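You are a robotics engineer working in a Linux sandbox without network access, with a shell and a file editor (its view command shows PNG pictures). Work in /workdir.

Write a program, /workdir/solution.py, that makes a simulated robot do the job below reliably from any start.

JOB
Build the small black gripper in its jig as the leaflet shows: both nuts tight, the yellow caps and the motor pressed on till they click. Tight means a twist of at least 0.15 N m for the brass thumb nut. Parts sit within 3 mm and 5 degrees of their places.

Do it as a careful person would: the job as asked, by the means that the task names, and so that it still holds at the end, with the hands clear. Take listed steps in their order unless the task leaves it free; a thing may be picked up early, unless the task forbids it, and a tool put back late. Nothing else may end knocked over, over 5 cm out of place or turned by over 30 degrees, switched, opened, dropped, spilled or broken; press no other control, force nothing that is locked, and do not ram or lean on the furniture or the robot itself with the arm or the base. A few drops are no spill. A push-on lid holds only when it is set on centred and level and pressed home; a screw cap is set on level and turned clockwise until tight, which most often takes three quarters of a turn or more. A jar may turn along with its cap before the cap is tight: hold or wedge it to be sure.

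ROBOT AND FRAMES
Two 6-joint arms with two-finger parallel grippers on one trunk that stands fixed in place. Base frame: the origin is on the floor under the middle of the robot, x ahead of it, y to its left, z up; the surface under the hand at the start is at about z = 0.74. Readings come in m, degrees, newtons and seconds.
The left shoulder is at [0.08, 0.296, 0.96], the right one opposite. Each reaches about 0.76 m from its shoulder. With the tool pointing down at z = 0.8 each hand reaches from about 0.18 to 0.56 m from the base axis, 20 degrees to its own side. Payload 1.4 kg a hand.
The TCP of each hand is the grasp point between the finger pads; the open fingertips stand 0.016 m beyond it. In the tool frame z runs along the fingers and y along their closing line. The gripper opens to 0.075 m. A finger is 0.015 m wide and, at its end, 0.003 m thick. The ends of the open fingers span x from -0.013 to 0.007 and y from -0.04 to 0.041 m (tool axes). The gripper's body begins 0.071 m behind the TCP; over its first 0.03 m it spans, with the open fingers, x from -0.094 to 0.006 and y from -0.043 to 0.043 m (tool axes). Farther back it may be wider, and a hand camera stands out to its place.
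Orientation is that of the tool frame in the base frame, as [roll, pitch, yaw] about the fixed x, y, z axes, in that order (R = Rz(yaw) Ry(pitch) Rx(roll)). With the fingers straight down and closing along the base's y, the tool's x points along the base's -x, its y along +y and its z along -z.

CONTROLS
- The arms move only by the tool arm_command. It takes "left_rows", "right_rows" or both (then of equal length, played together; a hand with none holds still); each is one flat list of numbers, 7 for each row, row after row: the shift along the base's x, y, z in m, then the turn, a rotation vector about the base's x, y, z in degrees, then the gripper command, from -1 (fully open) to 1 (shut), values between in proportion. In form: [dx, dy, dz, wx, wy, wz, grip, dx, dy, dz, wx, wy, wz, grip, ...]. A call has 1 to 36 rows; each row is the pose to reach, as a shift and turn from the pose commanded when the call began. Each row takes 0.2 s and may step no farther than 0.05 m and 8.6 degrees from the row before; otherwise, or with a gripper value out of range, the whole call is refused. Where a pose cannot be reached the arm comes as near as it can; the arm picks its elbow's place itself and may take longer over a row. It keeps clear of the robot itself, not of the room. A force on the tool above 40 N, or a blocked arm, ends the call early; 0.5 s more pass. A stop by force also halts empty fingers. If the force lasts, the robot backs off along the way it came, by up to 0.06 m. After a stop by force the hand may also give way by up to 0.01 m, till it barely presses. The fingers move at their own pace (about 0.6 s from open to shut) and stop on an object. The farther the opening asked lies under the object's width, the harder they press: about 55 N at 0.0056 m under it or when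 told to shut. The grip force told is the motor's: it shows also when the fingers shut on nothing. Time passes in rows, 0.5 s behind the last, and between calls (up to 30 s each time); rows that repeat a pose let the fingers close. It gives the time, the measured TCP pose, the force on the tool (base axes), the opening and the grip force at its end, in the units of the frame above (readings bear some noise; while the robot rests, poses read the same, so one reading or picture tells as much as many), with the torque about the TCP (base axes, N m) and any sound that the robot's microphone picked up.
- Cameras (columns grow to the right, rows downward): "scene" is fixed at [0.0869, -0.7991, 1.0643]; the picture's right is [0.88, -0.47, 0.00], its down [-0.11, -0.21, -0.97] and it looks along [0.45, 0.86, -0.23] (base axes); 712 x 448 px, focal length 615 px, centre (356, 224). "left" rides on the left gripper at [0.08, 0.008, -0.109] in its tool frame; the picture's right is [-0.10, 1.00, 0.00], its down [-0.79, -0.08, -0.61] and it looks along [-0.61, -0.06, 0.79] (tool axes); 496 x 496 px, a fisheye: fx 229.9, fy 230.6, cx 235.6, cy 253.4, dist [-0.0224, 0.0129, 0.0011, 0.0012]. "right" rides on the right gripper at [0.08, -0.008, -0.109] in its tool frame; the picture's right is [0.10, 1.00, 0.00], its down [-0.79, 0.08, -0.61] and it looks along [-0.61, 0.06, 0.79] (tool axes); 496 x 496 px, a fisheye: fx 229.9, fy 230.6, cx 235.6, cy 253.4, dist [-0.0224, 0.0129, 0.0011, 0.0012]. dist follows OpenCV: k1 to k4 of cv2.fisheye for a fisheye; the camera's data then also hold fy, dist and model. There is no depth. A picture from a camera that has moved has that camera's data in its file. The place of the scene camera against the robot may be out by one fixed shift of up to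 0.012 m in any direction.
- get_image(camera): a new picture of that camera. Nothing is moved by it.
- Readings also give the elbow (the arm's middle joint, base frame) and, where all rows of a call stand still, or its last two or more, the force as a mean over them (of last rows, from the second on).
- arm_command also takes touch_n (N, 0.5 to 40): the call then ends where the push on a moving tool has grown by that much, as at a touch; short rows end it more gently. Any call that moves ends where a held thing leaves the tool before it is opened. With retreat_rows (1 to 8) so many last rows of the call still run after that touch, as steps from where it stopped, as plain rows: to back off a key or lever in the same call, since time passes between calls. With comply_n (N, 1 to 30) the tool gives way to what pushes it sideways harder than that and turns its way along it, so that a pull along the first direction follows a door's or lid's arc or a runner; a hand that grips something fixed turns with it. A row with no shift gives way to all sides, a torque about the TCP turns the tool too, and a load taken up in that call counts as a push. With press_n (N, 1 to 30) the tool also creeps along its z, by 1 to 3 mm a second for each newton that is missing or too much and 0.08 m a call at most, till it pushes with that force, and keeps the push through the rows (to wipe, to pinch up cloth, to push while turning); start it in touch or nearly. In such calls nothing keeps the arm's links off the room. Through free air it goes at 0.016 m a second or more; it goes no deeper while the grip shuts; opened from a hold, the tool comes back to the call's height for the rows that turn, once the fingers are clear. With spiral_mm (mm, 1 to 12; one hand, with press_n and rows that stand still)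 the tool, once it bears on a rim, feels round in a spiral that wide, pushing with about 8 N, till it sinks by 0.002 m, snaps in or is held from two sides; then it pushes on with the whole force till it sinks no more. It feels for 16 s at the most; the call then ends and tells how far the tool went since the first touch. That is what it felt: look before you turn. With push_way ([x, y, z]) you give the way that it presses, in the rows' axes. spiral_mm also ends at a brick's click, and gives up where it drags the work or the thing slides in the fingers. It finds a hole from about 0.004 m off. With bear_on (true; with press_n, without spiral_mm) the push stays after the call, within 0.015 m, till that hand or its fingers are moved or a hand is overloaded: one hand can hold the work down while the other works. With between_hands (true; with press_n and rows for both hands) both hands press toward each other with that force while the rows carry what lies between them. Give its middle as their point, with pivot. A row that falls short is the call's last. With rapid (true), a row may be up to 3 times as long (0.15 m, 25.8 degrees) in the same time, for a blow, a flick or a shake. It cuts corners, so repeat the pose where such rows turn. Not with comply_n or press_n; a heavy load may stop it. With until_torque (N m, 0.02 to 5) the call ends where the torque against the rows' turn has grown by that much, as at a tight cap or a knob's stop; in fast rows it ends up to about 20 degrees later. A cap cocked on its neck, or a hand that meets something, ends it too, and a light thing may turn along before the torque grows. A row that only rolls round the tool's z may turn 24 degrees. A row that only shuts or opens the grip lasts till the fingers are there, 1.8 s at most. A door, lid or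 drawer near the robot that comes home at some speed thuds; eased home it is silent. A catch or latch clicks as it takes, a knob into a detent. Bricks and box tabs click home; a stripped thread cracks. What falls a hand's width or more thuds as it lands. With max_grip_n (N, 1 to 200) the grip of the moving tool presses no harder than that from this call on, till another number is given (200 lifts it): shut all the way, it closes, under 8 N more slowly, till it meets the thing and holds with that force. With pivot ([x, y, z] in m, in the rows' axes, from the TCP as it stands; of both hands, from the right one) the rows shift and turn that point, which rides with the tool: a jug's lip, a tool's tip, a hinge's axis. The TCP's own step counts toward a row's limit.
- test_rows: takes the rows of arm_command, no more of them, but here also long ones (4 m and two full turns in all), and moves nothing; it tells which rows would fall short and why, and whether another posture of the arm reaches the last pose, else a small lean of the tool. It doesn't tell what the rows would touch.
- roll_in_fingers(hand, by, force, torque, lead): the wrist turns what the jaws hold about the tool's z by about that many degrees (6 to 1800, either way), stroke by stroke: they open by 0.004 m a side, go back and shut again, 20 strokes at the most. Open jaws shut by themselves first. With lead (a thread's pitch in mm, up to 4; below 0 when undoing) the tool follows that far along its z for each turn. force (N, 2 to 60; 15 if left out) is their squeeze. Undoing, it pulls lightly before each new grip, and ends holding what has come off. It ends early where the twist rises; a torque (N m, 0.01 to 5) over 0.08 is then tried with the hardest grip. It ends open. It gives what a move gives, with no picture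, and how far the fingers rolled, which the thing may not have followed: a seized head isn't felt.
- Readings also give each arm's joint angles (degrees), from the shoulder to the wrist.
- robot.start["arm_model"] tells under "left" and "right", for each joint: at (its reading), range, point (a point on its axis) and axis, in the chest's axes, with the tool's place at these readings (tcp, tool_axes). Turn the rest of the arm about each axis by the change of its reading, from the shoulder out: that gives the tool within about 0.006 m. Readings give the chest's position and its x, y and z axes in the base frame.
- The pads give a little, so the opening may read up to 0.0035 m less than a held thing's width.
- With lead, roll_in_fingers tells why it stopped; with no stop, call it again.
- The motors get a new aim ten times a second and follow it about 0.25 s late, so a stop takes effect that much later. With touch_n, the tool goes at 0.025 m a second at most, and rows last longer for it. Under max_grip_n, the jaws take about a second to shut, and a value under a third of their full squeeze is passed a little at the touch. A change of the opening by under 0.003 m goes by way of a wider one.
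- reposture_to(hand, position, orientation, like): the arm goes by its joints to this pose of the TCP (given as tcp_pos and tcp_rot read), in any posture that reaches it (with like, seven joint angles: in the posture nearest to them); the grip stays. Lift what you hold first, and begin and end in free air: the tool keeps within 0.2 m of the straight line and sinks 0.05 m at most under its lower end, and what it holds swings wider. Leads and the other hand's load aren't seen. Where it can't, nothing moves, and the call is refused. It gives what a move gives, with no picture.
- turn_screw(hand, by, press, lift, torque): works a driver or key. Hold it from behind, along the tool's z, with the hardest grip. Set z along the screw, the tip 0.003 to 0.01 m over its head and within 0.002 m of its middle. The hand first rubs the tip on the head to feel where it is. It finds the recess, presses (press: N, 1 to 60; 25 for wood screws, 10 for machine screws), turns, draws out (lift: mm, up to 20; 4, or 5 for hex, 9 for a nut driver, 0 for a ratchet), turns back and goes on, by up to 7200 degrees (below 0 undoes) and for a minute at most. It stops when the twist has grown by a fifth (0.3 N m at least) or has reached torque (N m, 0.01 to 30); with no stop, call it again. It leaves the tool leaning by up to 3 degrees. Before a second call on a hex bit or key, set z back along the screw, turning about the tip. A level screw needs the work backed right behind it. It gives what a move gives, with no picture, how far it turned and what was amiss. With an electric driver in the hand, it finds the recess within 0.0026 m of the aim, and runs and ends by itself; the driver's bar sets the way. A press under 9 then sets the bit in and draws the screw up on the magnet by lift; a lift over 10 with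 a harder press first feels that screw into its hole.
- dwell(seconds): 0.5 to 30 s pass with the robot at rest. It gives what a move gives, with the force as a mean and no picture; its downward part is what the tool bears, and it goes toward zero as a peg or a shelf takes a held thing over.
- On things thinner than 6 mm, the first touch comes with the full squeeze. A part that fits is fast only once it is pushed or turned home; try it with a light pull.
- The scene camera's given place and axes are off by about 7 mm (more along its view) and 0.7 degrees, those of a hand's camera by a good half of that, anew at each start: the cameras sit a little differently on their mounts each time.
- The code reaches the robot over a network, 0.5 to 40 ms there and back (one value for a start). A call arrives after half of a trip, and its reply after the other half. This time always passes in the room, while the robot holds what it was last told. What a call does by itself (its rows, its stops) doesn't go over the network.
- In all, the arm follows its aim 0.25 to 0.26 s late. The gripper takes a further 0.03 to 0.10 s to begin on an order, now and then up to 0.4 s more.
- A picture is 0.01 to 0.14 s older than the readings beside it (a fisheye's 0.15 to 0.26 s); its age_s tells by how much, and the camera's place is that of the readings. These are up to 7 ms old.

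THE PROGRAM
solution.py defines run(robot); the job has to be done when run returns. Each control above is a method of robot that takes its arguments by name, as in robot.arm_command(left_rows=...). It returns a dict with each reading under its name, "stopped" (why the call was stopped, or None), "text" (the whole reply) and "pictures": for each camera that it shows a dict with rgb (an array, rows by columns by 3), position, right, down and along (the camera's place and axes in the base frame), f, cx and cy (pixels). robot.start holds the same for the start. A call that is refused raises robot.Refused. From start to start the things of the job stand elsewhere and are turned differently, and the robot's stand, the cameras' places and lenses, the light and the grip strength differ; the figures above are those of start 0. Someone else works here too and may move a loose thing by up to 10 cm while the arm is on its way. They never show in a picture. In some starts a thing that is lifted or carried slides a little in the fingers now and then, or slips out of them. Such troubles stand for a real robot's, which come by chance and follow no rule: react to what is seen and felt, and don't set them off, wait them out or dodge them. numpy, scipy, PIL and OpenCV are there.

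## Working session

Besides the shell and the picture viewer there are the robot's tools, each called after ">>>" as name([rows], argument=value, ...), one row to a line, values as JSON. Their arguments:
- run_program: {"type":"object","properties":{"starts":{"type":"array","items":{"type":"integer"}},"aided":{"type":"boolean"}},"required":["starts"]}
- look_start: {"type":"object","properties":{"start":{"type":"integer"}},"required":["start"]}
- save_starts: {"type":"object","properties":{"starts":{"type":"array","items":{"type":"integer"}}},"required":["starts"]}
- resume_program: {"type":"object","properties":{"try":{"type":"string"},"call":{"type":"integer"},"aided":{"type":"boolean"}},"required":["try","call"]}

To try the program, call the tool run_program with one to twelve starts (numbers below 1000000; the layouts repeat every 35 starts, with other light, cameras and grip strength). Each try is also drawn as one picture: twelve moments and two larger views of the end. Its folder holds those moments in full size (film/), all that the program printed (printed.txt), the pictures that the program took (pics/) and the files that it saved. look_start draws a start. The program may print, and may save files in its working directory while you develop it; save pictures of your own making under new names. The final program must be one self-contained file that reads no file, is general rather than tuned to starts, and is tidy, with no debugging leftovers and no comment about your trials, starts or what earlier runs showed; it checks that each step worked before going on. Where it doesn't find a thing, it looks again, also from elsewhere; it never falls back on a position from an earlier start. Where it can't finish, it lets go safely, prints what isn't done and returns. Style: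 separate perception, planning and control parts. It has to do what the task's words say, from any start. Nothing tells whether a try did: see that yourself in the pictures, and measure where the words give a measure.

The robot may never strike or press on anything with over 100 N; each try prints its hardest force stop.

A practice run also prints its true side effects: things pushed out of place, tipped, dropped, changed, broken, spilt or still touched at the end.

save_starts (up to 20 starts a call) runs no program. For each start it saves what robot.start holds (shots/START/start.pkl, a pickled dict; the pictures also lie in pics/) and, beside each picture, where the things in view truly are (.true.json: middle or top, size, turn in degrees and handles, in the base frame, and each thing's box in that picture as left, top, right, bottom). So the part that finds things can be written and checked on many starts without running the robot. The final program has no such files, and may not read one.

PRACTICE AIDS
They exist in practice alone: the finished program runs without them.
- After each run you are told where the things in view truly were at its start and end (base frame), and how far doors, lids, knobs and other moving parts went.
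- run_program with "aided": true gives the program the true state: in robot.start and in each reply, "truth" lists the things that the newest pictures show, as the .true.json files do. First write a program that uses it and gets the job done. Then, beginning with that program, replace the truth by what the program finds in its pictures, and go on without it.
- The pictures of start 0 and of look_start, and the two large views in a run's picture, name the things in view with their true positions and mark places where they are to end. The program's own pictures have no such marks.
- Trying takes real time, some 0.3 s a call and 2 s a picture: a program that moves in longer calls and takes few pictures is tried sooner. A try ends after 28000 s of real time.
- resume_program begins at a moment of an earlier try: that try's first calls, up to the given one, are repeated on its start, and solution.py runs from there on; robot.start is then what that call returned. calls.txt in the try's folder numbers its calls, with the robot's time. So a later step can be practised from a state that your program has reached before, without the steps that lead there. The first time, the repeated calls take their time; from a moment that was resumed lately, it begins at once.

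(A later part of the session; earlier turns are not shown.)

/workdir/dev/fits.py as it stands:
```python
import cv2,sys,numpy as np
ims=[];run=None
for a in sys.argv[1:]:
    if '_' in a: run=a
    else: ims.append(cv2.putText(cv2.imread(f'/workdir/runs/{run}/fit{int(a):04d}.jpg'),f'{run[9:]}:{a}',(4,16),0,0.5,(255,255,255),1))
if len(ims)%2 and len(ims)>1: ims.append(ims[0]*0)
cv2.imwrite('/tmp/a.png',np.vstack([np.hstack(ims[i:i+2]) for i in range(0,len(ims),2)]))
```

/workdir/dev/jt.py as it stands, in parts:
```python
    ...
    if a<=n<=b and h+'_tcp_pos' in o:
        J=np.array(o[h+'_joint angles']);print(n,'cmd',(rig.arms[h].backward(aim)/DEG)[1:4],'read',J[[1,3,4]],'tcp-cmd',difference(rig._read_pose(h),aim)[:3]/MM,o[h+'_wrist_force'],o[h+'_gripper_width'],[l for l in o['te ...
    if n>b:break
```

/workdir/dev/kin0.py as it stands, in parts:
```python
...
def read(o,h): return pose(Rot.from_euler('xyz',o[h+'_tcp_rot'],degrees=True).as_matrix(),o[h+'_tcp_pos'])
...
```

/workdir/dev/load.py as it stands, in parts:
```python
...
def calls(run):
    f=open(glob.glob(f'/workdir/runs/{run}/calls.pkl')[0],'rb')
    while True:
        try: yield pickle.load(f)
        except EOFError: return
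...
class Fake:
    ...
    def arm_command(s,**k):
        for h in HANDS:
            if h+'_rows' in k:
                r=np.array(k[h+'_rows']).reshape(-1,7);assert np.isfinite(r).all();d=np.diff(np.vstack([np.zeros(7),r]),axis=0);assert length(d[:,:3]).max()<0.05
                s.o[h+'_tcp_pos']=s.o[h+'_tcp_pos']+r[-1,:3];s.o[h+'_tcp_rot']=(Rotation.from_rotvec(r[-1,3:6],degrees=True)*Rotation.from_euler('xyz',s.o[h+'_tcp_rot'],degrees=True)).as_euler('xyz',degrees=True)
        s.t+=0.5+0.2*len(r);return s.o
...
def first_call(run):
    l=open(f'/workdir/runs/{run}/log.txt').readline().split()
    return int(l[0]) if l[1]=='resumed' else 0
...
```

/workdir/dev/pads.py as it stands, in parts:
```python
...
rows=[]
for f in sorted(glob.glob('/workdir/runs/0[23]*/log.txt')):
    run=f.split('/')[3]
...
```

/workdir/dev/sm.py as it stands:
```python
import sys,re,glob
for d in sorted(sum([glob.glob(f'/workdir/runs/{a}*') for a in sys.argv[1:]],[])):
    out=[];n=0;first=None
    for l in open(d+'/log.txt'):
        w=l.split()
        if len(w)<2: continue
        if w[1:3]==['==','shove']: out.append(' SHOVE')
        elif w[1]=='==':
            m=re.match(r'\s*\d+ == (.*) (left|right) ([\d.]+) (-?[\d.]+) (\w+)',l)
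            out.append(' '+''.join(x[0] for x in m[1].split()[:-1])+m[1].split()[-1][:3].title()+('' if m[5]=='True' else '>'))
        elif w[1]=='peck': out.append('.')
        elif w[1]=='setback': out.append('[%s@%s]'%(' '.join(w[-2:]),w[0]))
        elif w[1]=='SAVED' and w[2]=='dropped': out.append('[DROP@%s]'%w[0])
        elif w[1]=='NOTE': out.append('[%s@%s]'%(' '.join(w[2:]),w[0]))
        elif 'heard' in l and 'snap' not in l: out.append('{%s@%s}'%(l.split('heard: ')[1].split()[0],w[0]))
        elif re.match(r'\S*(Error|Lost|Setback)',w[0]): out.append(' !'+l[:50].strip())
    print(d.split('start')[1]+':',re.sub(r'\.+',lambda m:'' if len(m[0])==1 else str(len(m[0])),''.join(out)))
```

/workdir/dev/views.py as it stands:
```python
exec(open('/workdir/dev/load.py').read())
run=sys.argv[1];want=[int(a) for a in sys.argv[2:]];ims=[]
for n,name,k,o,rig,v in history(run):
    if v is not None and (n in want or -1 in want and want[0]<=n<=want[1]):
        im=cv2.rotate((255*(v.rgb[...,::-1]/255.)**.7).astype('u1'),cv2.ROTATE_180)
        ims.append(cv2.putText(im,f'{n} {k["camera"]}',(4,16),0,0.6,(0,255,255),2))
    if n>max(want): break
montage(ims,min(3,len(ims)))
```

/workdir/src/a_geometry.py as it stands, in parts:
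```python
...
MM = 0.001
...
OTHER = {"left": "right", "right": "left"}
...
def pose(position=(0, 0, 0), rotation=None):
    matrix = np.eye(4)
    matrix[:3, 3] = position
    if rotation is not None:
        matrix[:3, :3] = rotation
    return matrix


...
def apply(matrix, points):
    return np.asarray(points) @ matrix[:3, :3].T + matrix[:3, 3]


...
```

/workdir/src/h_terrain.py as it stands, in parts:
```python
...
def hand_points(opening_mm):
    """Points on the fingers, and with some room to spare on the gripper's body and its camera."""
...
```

```bash
cd /workdir && cat > /tmp/t.py <<'E'
exec(open('/workdir/dev/load.py').read())
import re
seen=set()
for d in sorted(glob.glob('/workdir/runs/0[23]*')):
    run=d.split('/')[-1]
    try: txt=open(d+'/log.txt').read()
    except: continue
    if "robot's body" not in txt and 'blocked' not in txt and 'other arm' not in txt: continue
    try:
      for n,(name,k,o) in enumerate(calls(run)):
        for l in o.get('text','').split('\n'):
            if "would meet" in l or 'blocked' in l:
                h='left' if 'left hand' in l else 'right';key=(run,tuple(np.round(np.array(o[h+'_tcp_pos'])/.03)))
                if key in seen: continue
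                seen.add(key);print(run,n,h,o[h+'_tcp_pos'],o[h+'_tcp_rot'],o[h+'_joint angles'],'other',o[OTHER[h]+'_tcp_pos'],l[l.find('('):][:90])
    except Exception as e: print(run,e)
E
python /tmp/t.py; python dev/views.py 035_start101 1180 1192 -1
```

```text
028_start78 513 right [0.2976, -0.0096, 0.7745] [-178.9, 17.4, -178.9] [51.9, 33.4, 0.0, 110.0, 26.3, 104.1, 49.7] other [0.3098, 0.3904, 0.9534] (row 5: the arm would meet the robot's body; short by 0.004 m and 0.0 degrees)
028_start83 542 right [0.5971, -0.207, 0.8869] [-176.9, 29.1, -164.7] [10.4, 47.5, 0.0, 60.8, 42.5, 90.7, -4.3] other [0.3094, 0.3853, 0.9534] (right hand): the arm was blocked; the commanded pose is now the measured one
032_start31 537 left [0.3136, -0.1642, 0.7975] [-173.9, 28.7, -161.1] [65.6, 59.6, 0.0, 57.3, 53.3, 117.8, 80.5] other [0.3263, -0.3969, 0.9558] (row 4: the arm would meet the robot's body; short by 0.01 m and 0.0 degrees)
032_start31 539 left [0.3133, -0.1647, 0.7894] [-174.1, 28.7, -161.2] [65.6, 60.5, 0.0, 57.3, 52.6, 117.8, 80.5] other [0.3263, -0.3969, 0.9558] (row 4: the arm would meet the robot's body; short by 0.005 m and 0.0 degrees)
032_start31 541 left [0.3131, -0.165, 0.7898] [-174.1, 28.7, -161.2] [65.6, 60.5, 0.0, 57.3, 52.6, 117.8, 80.6] other [0.3263, -0.3969, 0.9558] (row 2: the arm would meet the robot's body; short by 0.003 m and 0.0 degrees)
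034_start153 248 left [0.319, -0.0126, 0.7788] [178.5, 38.1, 178.0] [58.7, 32.4, 0.0, 116.1, 9.6, 122.0, 50.9] other [0.2955, -0.3929, 0.9522] (row 5: the arm would meet the robot's body; short by 0.007 m and 0.0 degrees)
035_start102 357 right [0.2823, -0.3904, 0.938] [-179.9, 4.8, 163.5] [-21.5, -1.1, 0.0, 114.6, 61.7, 89.7, -4.9] other [0.3199, 0.3812, 0.9548] (right hand): the arm was blocked; the commanded pose is now the measured one
035_start188 384 left [0.3189, -0.0258, 0.8211] [-179.6, 36.5, 179.0] [58.8, 27.8, 0.0, 110.8, 19.6, 120.0, 51.7] other [0.2942, -0.3919, 0.9523] (row 32: the arm would meet the robot's body; short by 0.004 m and 0.0 degrees)
035_start188 480 right [0.2962, -0.0002, 0.8024] [-173.2, 29.8, 150.5] [58.5, 39.0, 0.0, 94.3, 53.4, 119.8, 91.5] other [0.3132, 0.3826, 0.9526] (row 2: the arm would meet the robot's body; short by 0.005 m and 0.0 degrees)
035_start188 661 right [0.2963, 0.0001, 0.7896] [-172.7, 30.1, 150.5] [58.6, 41.0, 0.0, 94.2, 52.2, 120.1, 92.0] other [0.3121, 0.3838, 0.9526] (row 4: the arm would meet the robot's body; short by 0.004 m and 0.0 degrees)
035_start188 1030 right [0.296, 0.0006, 0.7648] [-173.1, 30.1, 150.2] [58.6, 43.8, 0.0, 95.7, 47.5, 120.0, 92.2] other [0.3116, 0.3813, 0.9527] (row 3: the arm would meet the robot's body; short by 0.005 m and 0.0 degrees)
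```

View /tmp/a.png

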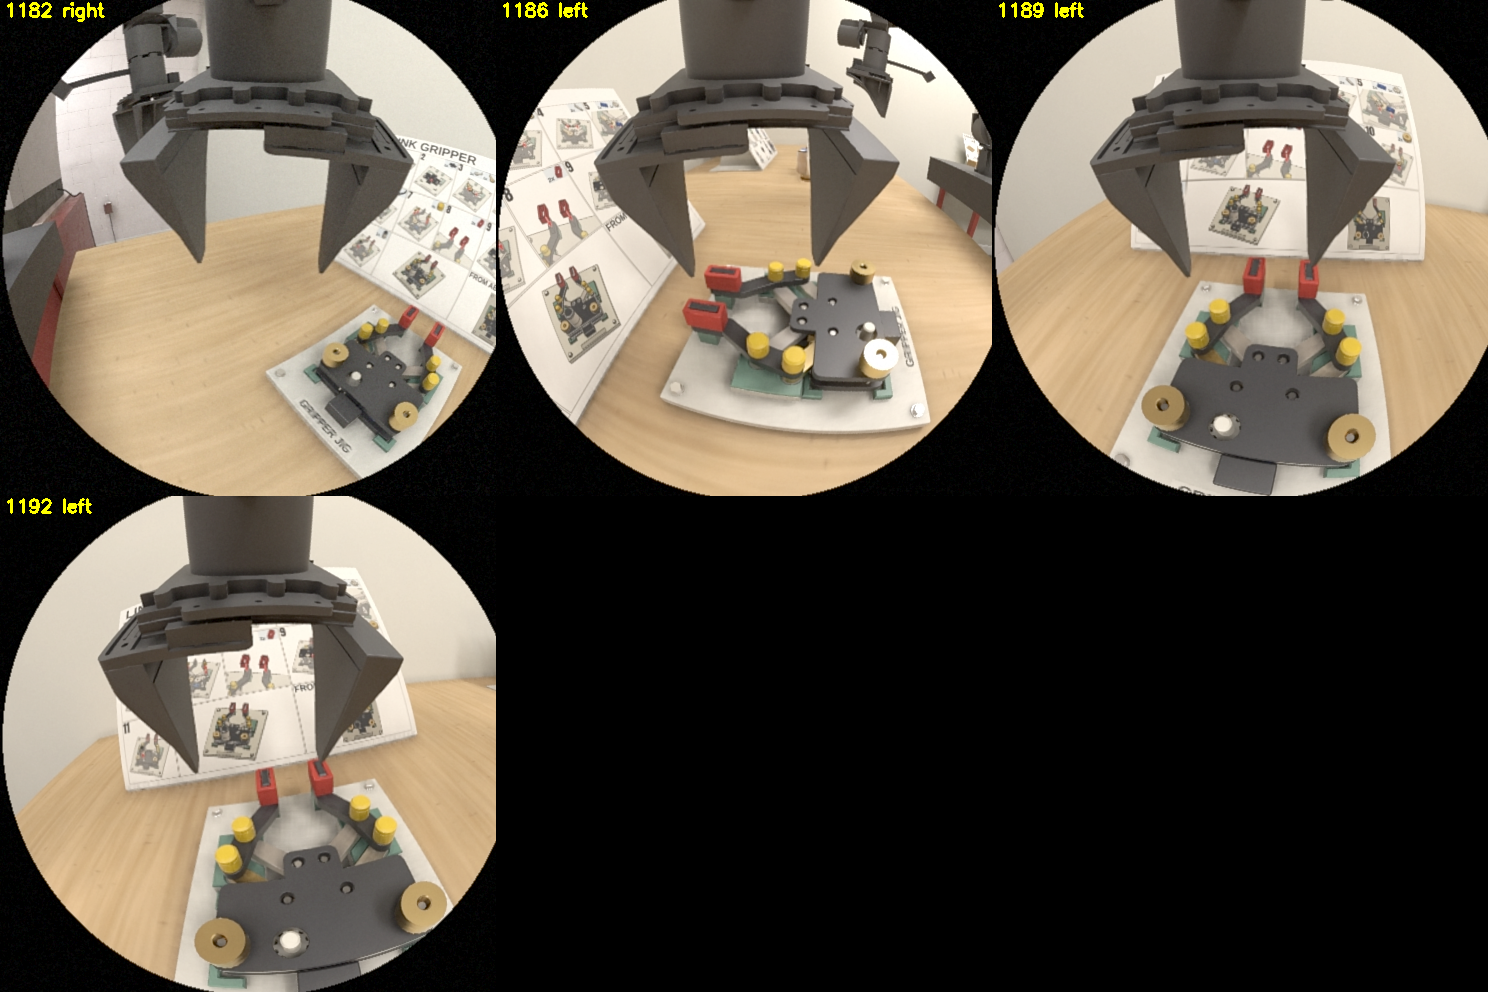

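View /workdir/runs/035_start102/film.png

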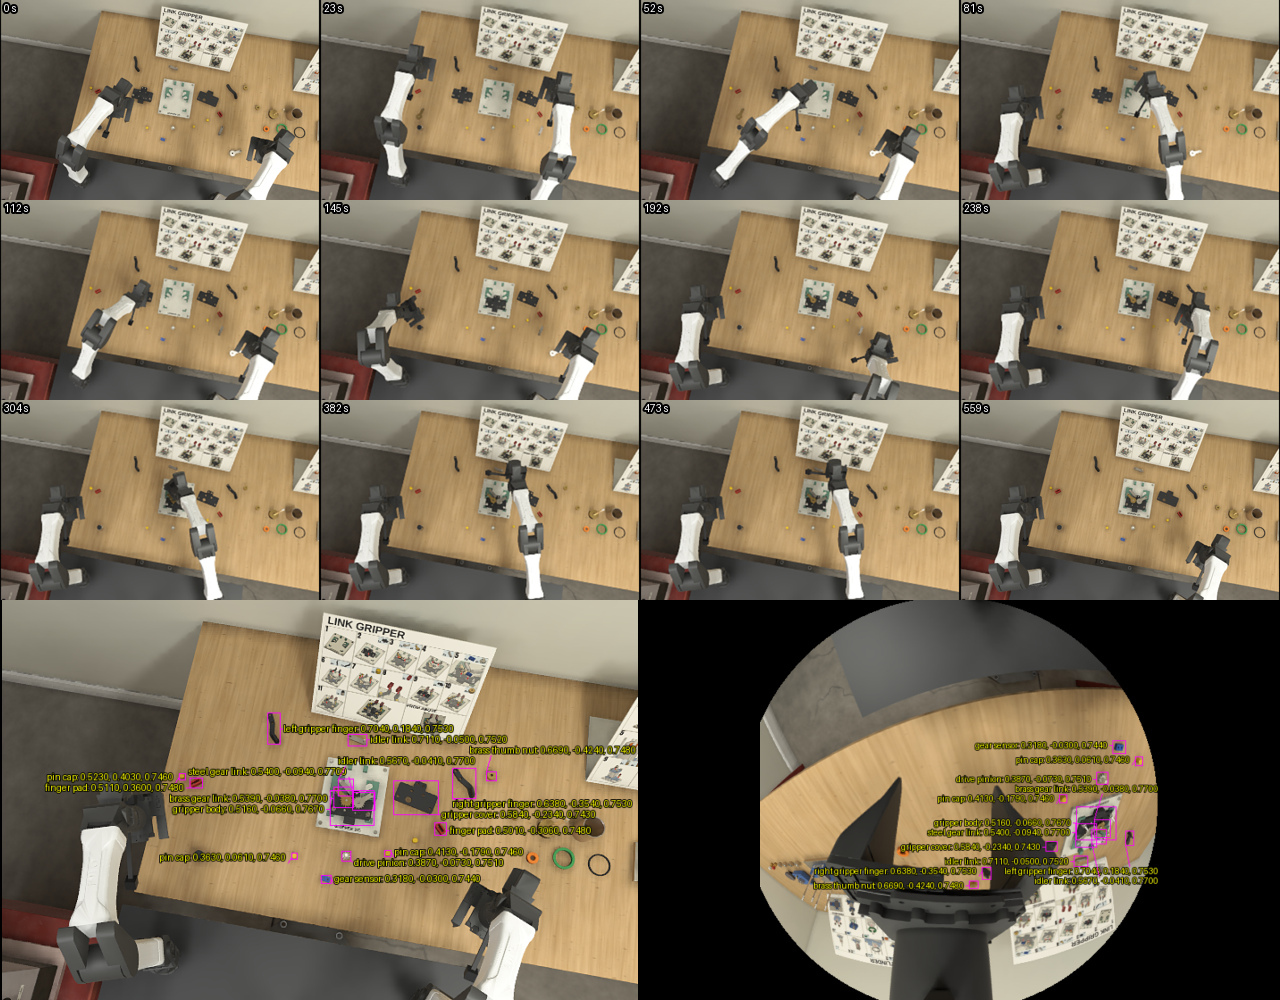

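```bash
cd /workdir && grep -h onwork runs/035*/log.txt | sed -e 's/  */ /g' | cut -c1-90; grep -h -E "push|shove" runs/033_start32/log.txt runs/034_start67/log.txt | sed -e 's/  */ /g'; python dev/sm.py 033_start32 034_start67; python - <<'E'
exec(open('/workdir/dev/load.py').read())
for p,r,s in (([0.2976,-0.0096,0.7745],[-178.9,17.4,-178.9],4),([0.3136,-0.1642,0.7975],[-173.9,28.7,-161.1],10),([0.319,-0.0126,0.7788],[178.5,38.1,178.0],7),([0.3189,-0.0258,0.8211],[-179.6,36.5,179.0],4),([0.2962,-0.0002,0.8024],[-173.2,29.8,150.5],5),([0.296,0.0006,0.7648],[-173.1,30.1,150.2],5)):
    T=pose(p,Rotation.from_euler('xyz',r,degrees=True).as_matrix());P=apply(T,hand_points(75))
    print((apply(T,(.08,0,-.109))/MM).round(),(P[P[:,0].argmin()]/MM).round())
E
W=170 dev/lg 035_start104 612 730 | grep -v -E "stir|held"
```

```text
647 onwork 0.27 [403.5 -14.8 757.0] 0.38 [0.0 0.0 1.0] 24.65 
1085 onwork 0.34 [522.7 50.9 775.8] 0.31 [-1.0 -0.0 0.0] 41.30 
1137 onwork 0.25 [524.3 48.3 766.3] 0.20 [-1.0 -0.0 0.0] 57.11 
1189 onwork 0.38 [521.5 54.1 772.9] 0.36 [-1.0 -0.0 0.0] 32.21 
1262 onwork 0.37 [522.7 52.3 773.5] 0.28 [-1.0 -0.0 0.0] 34.53 
1314 onwork 0.27 [524.7 48.2 766.1] 0.21 [-1.0 -0.0 0.0] 60.08 
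1113 onwork 0.64 [488.6 -42.5 786.0] 0.64 [-1.0 -0.0 0.0] 7.72 
1112 onwork 0.44 [455.1 85.9 788.1] 0.45 [0.0 0.0 1.0] 2.08 
672 onwork 0.28 [392.2 -14.7 757.7] 0.35 [0.0 0.0 1.0] 26.49 
220 onwork 0.58 [470.2 -66.8 769.8] 0.57 [0.0 0.0 1.0] 1.00 
879 onwork 0.53 [ 571.9 -171.9 753.3] 0.49 [0.0 0.0 1.0] 11.65 
166 onwork 0.61 [415.0 -33.3 762.2] 0.60 [0.0 0.0 1.0] 5.05 
312 onwork 0.26 [584.1 -39.6 753.1] 0.22 [0.0 0.0 1.0] 26.47 
370 onwork 0.30 [545.5 -56.9 761.1] 0.23 [-0.3 -1.0 0.0] 17.95 
585 onwork 0.53 [ 542.4 -191.9 764.9] 0.56 [0.0 0.0 1.0] 15.75 
204 == shove left 0.00 52.00 [-25.7 -70.5 0.0]
215 push [ 0.6 2.5 -0.2 0.1 -0.1 0.1] [3.5, -0.7, -1.7]
216 push [ 2.6 0.4 4.3 -0.2 -0.5 0.2] [0.5, 1.0, -0.2]
217 push [ 2.2 -0.5 4.8 -0.5 -0.5 0.1] [-7.6, 4.7, 2.4]
32:  SHOVE riLin>[the part@240][resurvey 0@279] riLin>[of reach@285] riLin>[of reach@290][resurvey 0@324] riLin> riLin Sen Pin lFin> lFin rFin> rFin liCap lgCap2 riCap rgCap lPad[reseat@678] lPad> lPad rPad> rPad Cov15[go on@861] Cov15[go on@952] Cov15[go on@1042] Cov[of reach@1056] Cov15[go on@1141] Cov15[go on@1231] Cov[its seat@1274][resurvey 1@1335][resurvey 1@1386][resurvey 1@1437][resurvey 1@1488]
67:  Bod lgLin[DROP [-126 285 -00]@114][setback dropped@114][resurvey 1@175][resurvey 2@220][resurvey 1@271][resurvey 1@316]
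[189. -10. 855.] [166.  16. 864.]
[ 194. -193.  854.] [ 164. -174.  857.]
[189. -11. 815.] [164. -36. 816.]
[190. -23. 861.] [165. -48. 863.]
[195.  72. 857.] [162.  63. 864.]
[195.  73. 818.] [162.  65. 826.]
613 touch [.6 .5 -4.6 -.2 -.1 -.2]
614 floor .65 [-.4 2.9 2.0 -.4 -.1 -.4]
619 shut 14.00 [1.1 0 .5 0 -.2 0] [2.1 .2 .3 0 .2 .1] .50 
624 watch [2.2 .3 0 -.1 .5 .6] seat [-1.0 .5 0] cam [-.4 -.5 .8]
627 watch [2.0 .3 0 -.1 1.0 .6] seat [-1.0 .6 0] cam [-.1 -1.2 .3]
629 peck [-1.0 0 0] [0 .1 14.6]
633 peck [-2.5 0 0] [-2.7 -.8 8.6]
641 seated [.8 .3 -1.2 .1 -.2 -1.2] .85 right left pad 
642 SAVED left pad t=1013
642 == right pad right 15.00 35.00 True 1.83
646 hover [-1.9 .8 -1.3 1.5] .68
649 touch [.3 .4 -5.4 -.1 -.2 0]
650 floor 1.05 [-3.1 -2.6 2.0 -.1 -.1 .1]
655 shut 14.00 [-.5 0 -1.4 0 -.2 0] [2.5 .3 -1.3 0 .4 -.6] .50 
660 watch [3.1 .2 -1.4 -.1 .6 -1.2] seat [-.8 -.9 0] cam [-.8 -.2 .8]
663 watch [2.8 .3 -1.4 -.1 .9 -1.0] seat [-.6 -.7 0] cam [-.5 -.3 .4]
665 peck [-1.4 0 0] [.6 .4 16.5]
669 peck [-2.9 0 0] [-.9 -.5 16.1]
673 peck [.1 0 0] [1.6 .6 16.1]
677 peck [-1.4 -1.0 0] [.1 -.4 16.3]
681 peck [-1.4 1.5 0] [-.5 .3 16.4]
685 watch [2.8 .2 -1.3 0 .7 -1.2] seat [1.1 .8 0] cam [-.9 .5 1.1]
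687 peck [-4.4 0 0] [-3.3 1.6 16.8]
691 peck [1.6 0 0] [2.2 -.3 15.3]
695 peck [.6 -1.5 0] [1.1 -.9 15.6]
699 peck [-3.4 -1.5 0] [-.3 -.6 17.0]
703 peck [-3.4 1.5 0] [-.8 1.2 16.7]
707 watch [3.1 .1 -1.4 0 .8 -.9] seat [2.8 1.4 0] cam [-1.8 1.3 .6]
709 peck [.6 1.5 0] [1.6 3.1 16.6]
713 peck [-1.4 -2.0 0] [-.5 .1 16.1]
717 peck [3.1 0 0] [4.3 1.2 17.0]
721 peck [-5.9 0 0] [-3.0 0 16.1]
725 peck [-1.9 .5 -.5] [0 .3 16.0]
725 setback the part does not go on
```

```bash
cd /workdir && W=170 dev/lg 035_start104 730 1010 | grep -E "==|watch|shut|seated.*right pad"; W=170 dev/lg 035_start104 985 1010 | grep peck; for r in 115 181 194; do echo $r; awk '/== left pad/{f=1} /SAVED left pad/{f=0} f' runs/035_start$r/log.txt | grep -E "==|watch|peck" | sed -e 's/  */ /g; s/\[ /[/g; s/-0\.0\b/0/g; s/\b0\.0\b/0/g; s/\b0\././g' | awk '/peck/{last=$0;next} {if(last)print last; last=""; print} END{print last}'; done; python dev/fits.py 035_start104 663 707 035_start115 578 035_start181 $(grep -A30 "== left pad" runs/035_start181/log.txt | grep watch | sed -n 2p | awk '{print $1}')  035_start194 $(grep -A30 "== left pad" runs/035_start194/log.txt | grep watch | sed -n 2p | awk '{print $1}') 035_start104 627
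```

```text
753 == right pad right 15.00 40.00 True 2.15
767 shut 14.00 [.4 0 1.3 0 -.2 0] [2.1 .1 .5 .1 -.1 -.8] .45 
772 watch [3.5 .2 .2 .3 .6 -1.4] seat [2.8 1.8 0] cam [-.4 -.4 .7]
775 watch [3.2 .1 .2 .3 .4 -1.4] seat [2.8 1.5 0] cam [-.7 .7 .3]
797 watch [4.2 0 0 .3 .1 -1.4] seat [3.5 1.1 0] cam [-.5 .5 1.4]
819 watch [3.7 0 .1 .2 .6 -1.2] seat [2.8 1.6 0] cam [-.5 .3 .7]
866 == right pad right 15.00 35.00 True 3.33
880 shut 13.70 [.3 0 1.4 0 0 0] [-.5 -.7 -.1 0 .7 -.1] .33 
885 watch [1.6 -.4 -.7 .2 .9 -.3] seat [2.8 1.4 0] cam [-.5 -.4 .7]
888 watch [1.2 -.5 -.8 .1 1.7 -.4] seat [2.7 1.7 0] cam [-.8 -.5 .4]
910 watch [1.0 -.5 -.9 .1 1.4 -.2] seat [2.9 1.4 0] cam [-.5 .1 .9]
932 watch [1.0 -.4 -.9 .1 1.8 -.2] seat [2.9 1.7 0] cam [-1.0 .7 .9]
978 == right pad right 15.00 40.00 True 3.65
991 shut 14.00 [.9 0 -.3 0 -.2 0] [3.0 .2 -.8 0 .1 -.5] .50 
996 watch [4.7 .3 -1.4 0 .1 -.6] seat [3.0 1.5 0] cam [-.5 -.2 .9]
999 watch [4.1 .2 -1.4 .1 -.6 -.6] seat [3.0 1.9 0] cam [-1.2 .8 .5]
1009 seated [2.2 0 -.6 .2 -.3 .9] .76 right right pad 
1010 == cover left 54.00 17.00 False 2.07
1001 peck [-1.5 0 0] [.4 .5 13.4]
115
549 == left pad right 15.00 45.00 True 4.54
559 == left pad right 15.00 45.00 True 4.54
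575 watch [2.6 .3 .6 -.1 .1 -.1] seat [-.8 -.2 0] cam [.1 .6 .9]
578 watch [2.9 .2 .7 0 0 -.2] seat [-1.0 -.2 0] cam [.6 -.2 .8]
596 peck [2.3 0 0] [3.3 1.3 17.0]
600 watch [2.8 .3 .6 0 .1 -.1] seat [2.9 -1.4 0] cam [.9 -.4 1.0]
618 peck [-4.2 -1.0 0] [-.9 .1 16.6]
622 watch [2.9 .3 .6 0 -.1 -.1] seat [2.9 -1.4 0] cam [-.2 1.6 1.0]
640 peck [-.7 -2.0 0] [1.3 -.4 17.3]
669 == left pad left 15.00 45.00 True 4.54
689 watch [3.3 -.1 -.5 -.1 .4 .3] seat [1.8 -.6 0] cam [-.1 .1 .7]
692 watch [3.5 -.2 -.5 0 .2 .1] seat [1.6 -.5 0] cam [-.1 -.1 .1]
702 peck [.3 0 0] [-1.0 .1 3.6]
181
575 == left pad right 15.00 50.00 True 5.02
592 watch [-1.2 0 .8 -.2 2.3 .1] seat [-.2 -.4 0] cam [.2 .5 1.0]
595 watch [-1.4 0 .9 -.2 2.3 .1] seat [-.3 -.4 0] cam [.6 -.6 0]
613 peck [2.2 0 0] [4.9 2.0 17.1]
617 watch [-.9 0 .8 -.2 2.4 0] seat [1.5 -1.1 0] cam [.9 -.9 .8]
635 peck [-4.3 -1.0 0] [-4.5 -1.7 7.3]
194
615 == left pad right 15.00 40.00 True 2.15
631 watch [3.7 .1 -.3 -.1 0 0] seat [.3 -.7 0] cam [-.1 .2 1.2]
634 watch [4.1 .1 -.3 -.2 -.2 0] seat [.3 -.6 0] cam [0 .7 .7]
652 peck [-1.5 1.5 0] [.9 2.5 16.5]
656 watch [3.9 .1 -.3 -.2 -.3 0] seat [2.7 -1.6 0] cam [-.7 1.5 1.3]
674 peck [-3.5 1.5 0] [-.7 2.4 17.0]
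678 watch [4.0 .1 -.2 -.2 -.5 -.1] seat [2.5 -1.1 0] cam [-.4 1.7 .7]
688 peck [3.0 0 0] [1.7 -.8 12.3]
```

View /tmp/a.png

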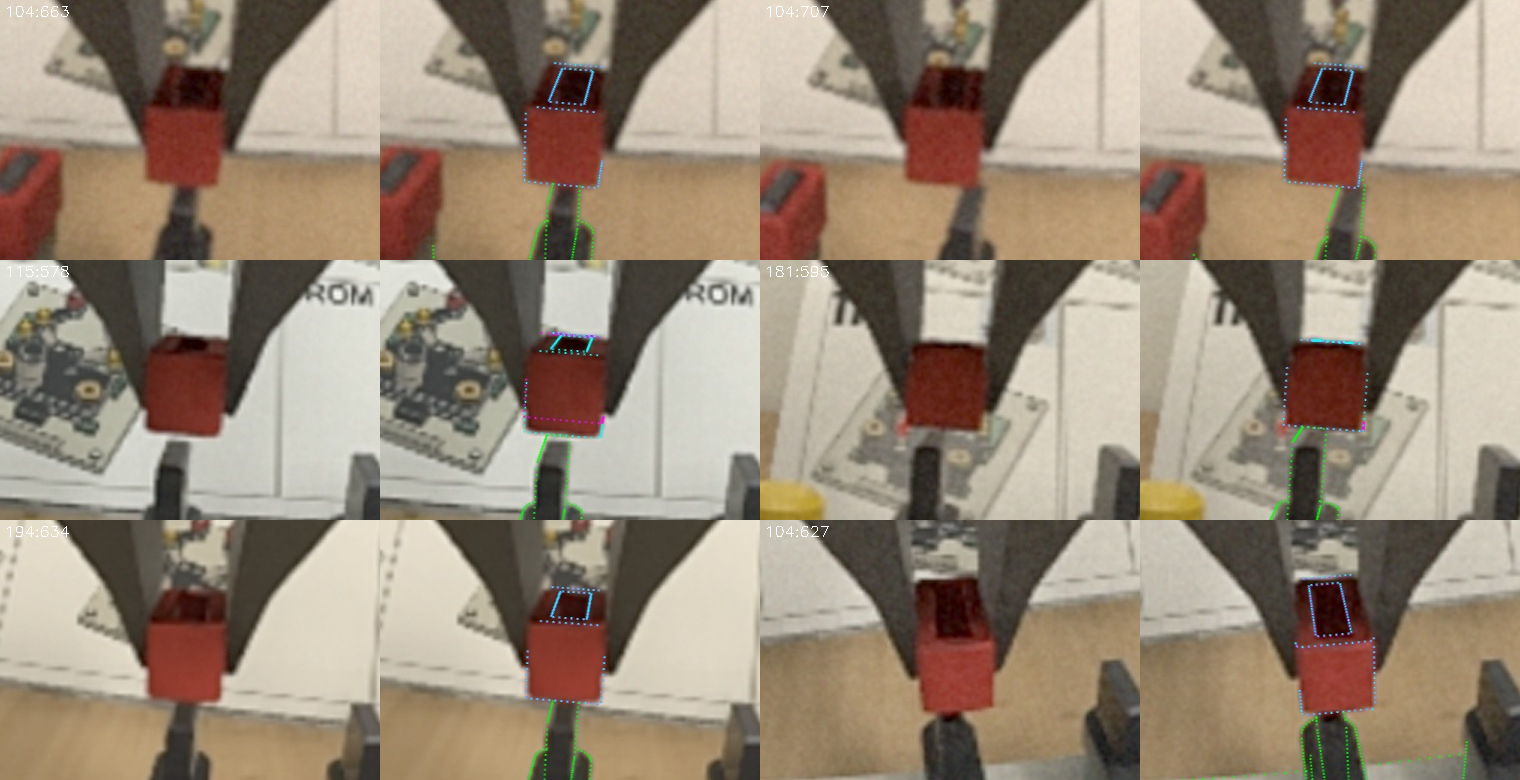

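```bash
cd /workdir && cat > dev/reg.py <<'E'
import glob,re,sys,numpy as np
np.set_printoptions(precision=2,suppress=True,linewidth=200)
def vecs(l): return [np.array(v.split(),float) for v in re.findall(r'\[([-\d. ]+)\]',l)]
R=[]
for d in sorted(glob.glob('/workdir/runs/02[6-9]*')+glob.glob('/workdir/runs/03*')):
    cur=None
    try: f=open(d+'/log.txt')
    except: continue
    for l in f:
        w=l.split()
        if len(w)<2: continue
        if w[1]=='==': cur=dict(run=d[14:],n=w[0],lab=' '.join(w[2:-5]),hand=w[-5],width=float(w[-4]),tilt=float(w[-3]),pecks=[],watch=[],stir=[]) if w[-2]=='True' and sys.argv[1] in l else None
        elif cur is None: continue
        elif w[1]=='shut' and '[' in l: cur['before'],cur['after']=vecs(l)[:2]
        elif w[1]=='watch': cur['watch'].append([v for v in vecs(l) if len(v)!=5])
        elif w[1]=='peck': cur['pecks'].append(vecs(l))
        elif w[1]=='stir': cur['stir'].append(vecs(l)[0])
        elif w[1]=='setback': cur=None
        elif w[1] in('seated','SAVED') and cur['pecks']: R.append(cur);cur=None
if __name__=='__main__':
  for width in sorted({r['width'] for r in R}):
    S=[r for r in R if r['width']==width]
    if len(S)<12: print(width,len(S),[len(r['pecks']) for r in S]);continue
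    X=np.array([[1,r['before'][0],r['watch'][-1][0][0]-r['before'][0],r['watch'][-1][0][2]-r['before'][2],(r['tilt']-35)/10,r['watch'][-1][0][4],r['watch'][-1][2][0]] for r in S]);y=np.array([r['pecks'][-1][1][0] for r in S])
    print(width,len(S),'mean',X.mean(0),'sd',X.std(0),'y',y.mean().round(2),y.std().round(2))
    c=np.linalg.lstsq(X,y,rcond=None)[0];e=y-X@c;print(' const before camahead camup tilt pitch camx',c,'+-',np.sqrt(np.diag(np.linalg.inv(X.T@X)))*e.std(),'res',e.std().round(2))
    if len(sys.argv)>2:
      for r,x,v,q in zip(S,X,y,e):
        if len(r['pecks'])>3: print(r['run'],r['n'],r['lab'],r['hand'],len(r['pecks']),x[1:],v,q.round(1),r['pecks'][-1][1])
E
python dev/reg.py pad v; for k in cap gear idler finger; do echo $k; python dev/reg.py "$k $([ $k = gear -o $k = idler ] && echo link)"; done
```

```text
15.0 106 mean [ 1.   -0.1   2.07 -0.46  0.15  0.5  -0.42] sd [0.   0.94 1.4  0.47 0.64 0.92 0.72] y -0.9 1.19
 const before camahead camup tilt pitch camx [-1.06  0.27  0.23  0.02 -0.38 -0.54 -0.1 ] +- [0.21 0.11 0.07 0.21 0.16 0.11 0.13] res 0.95
026_start75 569 left pad left 4 [ 1.7  1.5 -0.8  0.   1.  -0.9] -0.0 0.7 [-0.  -0.2 -1.2]
026_start80 531 left pad left 4 [-0.4  0.3 -1.3  1.   1.8 -0.5] -0.7 1.7 [-0.7 -0.2 -1.1]
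026_start88 822 right pad left 4 [ 0.8  0.8 -0.6 -0.5  0.2 -0.8] -0.3 0.2 [-0.3 -0.2 -0.9]
028_start70 473 left pad left 4 [-0.3  3.3 -0.6  0.   1.  -0.3] -0.8 0.1 [-0.8 -0.4  8.7]
032_start31 490 left pad left 4 [-1.9  1.8  0.1 -1.1  3.9 -0.3] -2.8 0.0 [-2.8  0.9  7.4]
034_start146 615 left pad right 12 [-1.4 -2.9  1.1  1.5  3.   0.3] -6.8 -2.5 [-6.8 -0.7  5.1]
034_start153 957 left pad left 6 [-0.3  4.1 -1.4  1.  -1.   0.1] -0.0 0.1 [-0.  -0.   8.8]
034_start153 1786 left pad left 8 [-0.7  4.2 -0.9  1.   0.7 -0.1] -3.2 -2.2 [-3.2  1.9  7.1]
034_start65 746 right pad right 10 [ 0.6  4.9 -0.4  0.5 -0.2 -0.1] 1.7 1.5 [1.7 0.3 8.9]
035_start181 575 left pad right 10 [ 1.1 -2.  -0.1  1.5  2.4  0.9] -4.5 -1.3 [-4.5 -1.7  7.3]
035_start194 615 left pad right 13 [-0.1  4.1  0.1  0.5 -0.5 -0.4] 1.7 1.7 [ 1.7 -0.8 12.3]
cap
13.6 198 mean [ 1.    0.12  0.34 -0.06 -1.17  1.1  -0.13] sd [0.   0.86 0.9  0.33 0.87 1.16 0.52] y -0.46 0.83
 const before camahead camup tilt pitch camx [-0.52  0.1   0.03  0.61 -0.16 -0.11 -0.02] +- [0.11 0.07 0.07 0.2  0.07 0.05 0.11] res 0.8
gear
5.8 3 [1, 1, 1]
13.0 57 mean [ 1.    0.08 -0.61  0.37 -1.57 -0.66 -0.66] sd [0.   0.73 0.88 0.55 1.39 1.11 0.9 ] y -0.4 1.08
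 const before camahead camup tilt pitch camx [-1.01  0.25  0.13 -0.13 -0.42 -0.05 -0.06] +- [0.31 0.15 0.18 0.33 0.12 0.1  0.13] res 0.8
34.5 48 mean [ 1.   -0.64 -0.34  0.45 -1.18 -0.95  0.27] sd [0.   0.81 0.63 0.31 0.93 0.8  0.67] y -0.46 0.86
 const before camahead camup tilt pitch camx [-0.48  0.03 -0.01 -0.68  0.01 -0.38  0.02] +- [0.43 0.14 0.22 0.5  0.27 0.29 0.18] res 0.72
idler
13.0 103 mean [ 1.   -0.95  0.6  -0.17 -0.8  -0.3  -0.19] sd [0.   0.89 0.84 0.4  1.05 0.48 0.71] y -0.26 0.88
 const before camahead camup tilt pitch camx [-0.21  0.34  0.29 -0.17 -0.19  0.17  0.1 ] +- [0.17 0.1  0.1  0.24 0.09 0.18 0.11] res 0.77
finger
14.8 101 mean [ 1.   -0.92  0.91 -0.43 -1.22  0.36  0.13] sd [0.   0.81 1.12 0.27 0.76 1.06 0.46] y -0.37 0.77
 const before camahead camup tilt pitch camx [ 0.16 -0.07 -0.04  0.43  0.31 -0.05  0.27] +- [0.34 0.1  0.1  0.41 0.13 0.07 0.17] res 0.72
```

```bash
cd /workdir && grep -h -B1 perched runs/03[345]*/log.txt | grep -v '^--' | sed -e 's/  */ /g' | awk '/==/{l=$3" "$4;next}{print l,$NF}' | sort | tr '\n' ';'; echo; W=140 dev/lg 035_start184 250 480 | grep -E "search|==|NOTE|shut|set "; W=140 dev/lg 033_start32 204 345 | grep -v touch;  python dev/views.py 035_start184 253 275 -1
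```

```text
body left 0.54;body left 0.58;body left 0.60;body left 0.64;body left 0.68;cover left 0.39;cover left 0.45;cover left 0.46;cover right 0.36;cover right 0.49;cover right 0.54;cover right 0.62;left gear 0.46;left gear 0.58;left gear 0.59;left gear 0.70;left gear 0.70;left pad 0.0];left pad 0.69;left pad 0.70;left pad 0.70;left pad 0.73;left pad 0.74;left pad 0.74;left pad 0.81;motor left 0.36;motor left 0.65;motor right 0.62;right gear 0.50;right gear 0.56;right gear 0.57;right gear 0.59;right gear 0.65;right pad 0.82;
250 shut 33.80 [.5 0 -.5 0 -.1 -.7] [1.0 0 -.5 .1 -.5 -1.0] .64 
312 NOTE resurvey 1
350 search .53 [367.4 -36.0 752.1] .70 [.3 0 -1.0] 
370 NOTE resurvey 0
370 == left gear link left 13.00 10.00 False 3.63
385 shut 12.20 [-.9 0 -.7 0 -.2 0] [1.2 -.3 -1.2 .3 .1 -.6] .62 
389 set [-1.6 .1 -.5 .7 .2 -.2] 12.20
393 == left gear link left 34.50 -30.00 False 2.62
404 shut 33.80 [2.3 0 .4 0 -1.2 .4] [1.5 .2 .1 -.1 -1.3 -.6] .59 
408 set [.6 -1.8 -2.0 -.4 0 -.4] 33.80
424 search .27 [324.1 5.6 757.3] .61 [-.3 -1.0 0] 
424 == left gear link left 5.80 10.00 False 3.63
434 shut 4.80 [-2.8 0 -.1 0 -1.4 .5] [-2.3 .2 -.1 .5 -.7 .3] .64 
438 set [-.6 .2 -.9 .4 0 -.3] 4.80
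442 == left gear link left 5.80 -30.00 False 2.62
455 shut 4.80 [-2.3 0 0 0 -1.5 .6] [-1.1 -.4 -.4 .4 -.2 .2] .74 
459 set [.6 -3.2 -1.0 -.6 -.4 -.7] 4.80
475 search .54 [334.5 16.6 751.5] .72 [0 0 1.0] 
477 == left gear link right 34.50 17.00 True 2.00
204 resumed /workdir/runs/032_start32/state0204.pkl .32
204 == shove left .00 52.00 [-25.7 -70.5 0]
209 hover [-2.1 1.1 0 2.2] .62
215 push [.6 2.5 -.2 .1 -.1 .1] [3.5, -.7, -1.7]
216 push [2.6 .4 4.3 -.2 -.5 .2] [.5, 1.0, -.2]
217 push [2.2 -.5 4.8 -.5 -.5 .1] [-7.6, 4.7, 2.4]
227 search .59 [716.2 -32.6 751.2] .70 [0 0 1.0] TRUE [-9.2 -23.4 .8 -1.0 0]
227 == right idler link right 5.80 57.00 False 25.06
231 hover [4.0 -1.6 -.6 .1] .50
236 shut .00
240 setback the fingers missed the part
240 SAVED lost t=368
279 NOTE resurvey 0
279 == right idler link right 5.80 60.00 False 30.46
285 hover [9.6 1.0 .5 -.7] .50
285 setback a pose is out of reach
287 == right idler link right 5.80 60.00 False 38.03
290 hover [1.9 1.3 .1 .4] .52
290 setback a pose is out of reach
324 NOTE resurvey 0
324 == right idler link right 5.80 60.00 False 38.98
329 hover [2.4 1.3 -.7 -.8] .52
338 shut 4.40 [-1.1 0 -3.3 0 .5 0] [-2.3 .2 -3.7 .3 1.4 0] .57 TRUE [-12.0 -22.3 2.9 -1.5 1.0]
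342 set [1.3 2.6 .7 .4 -.3 .2] 4.40
```

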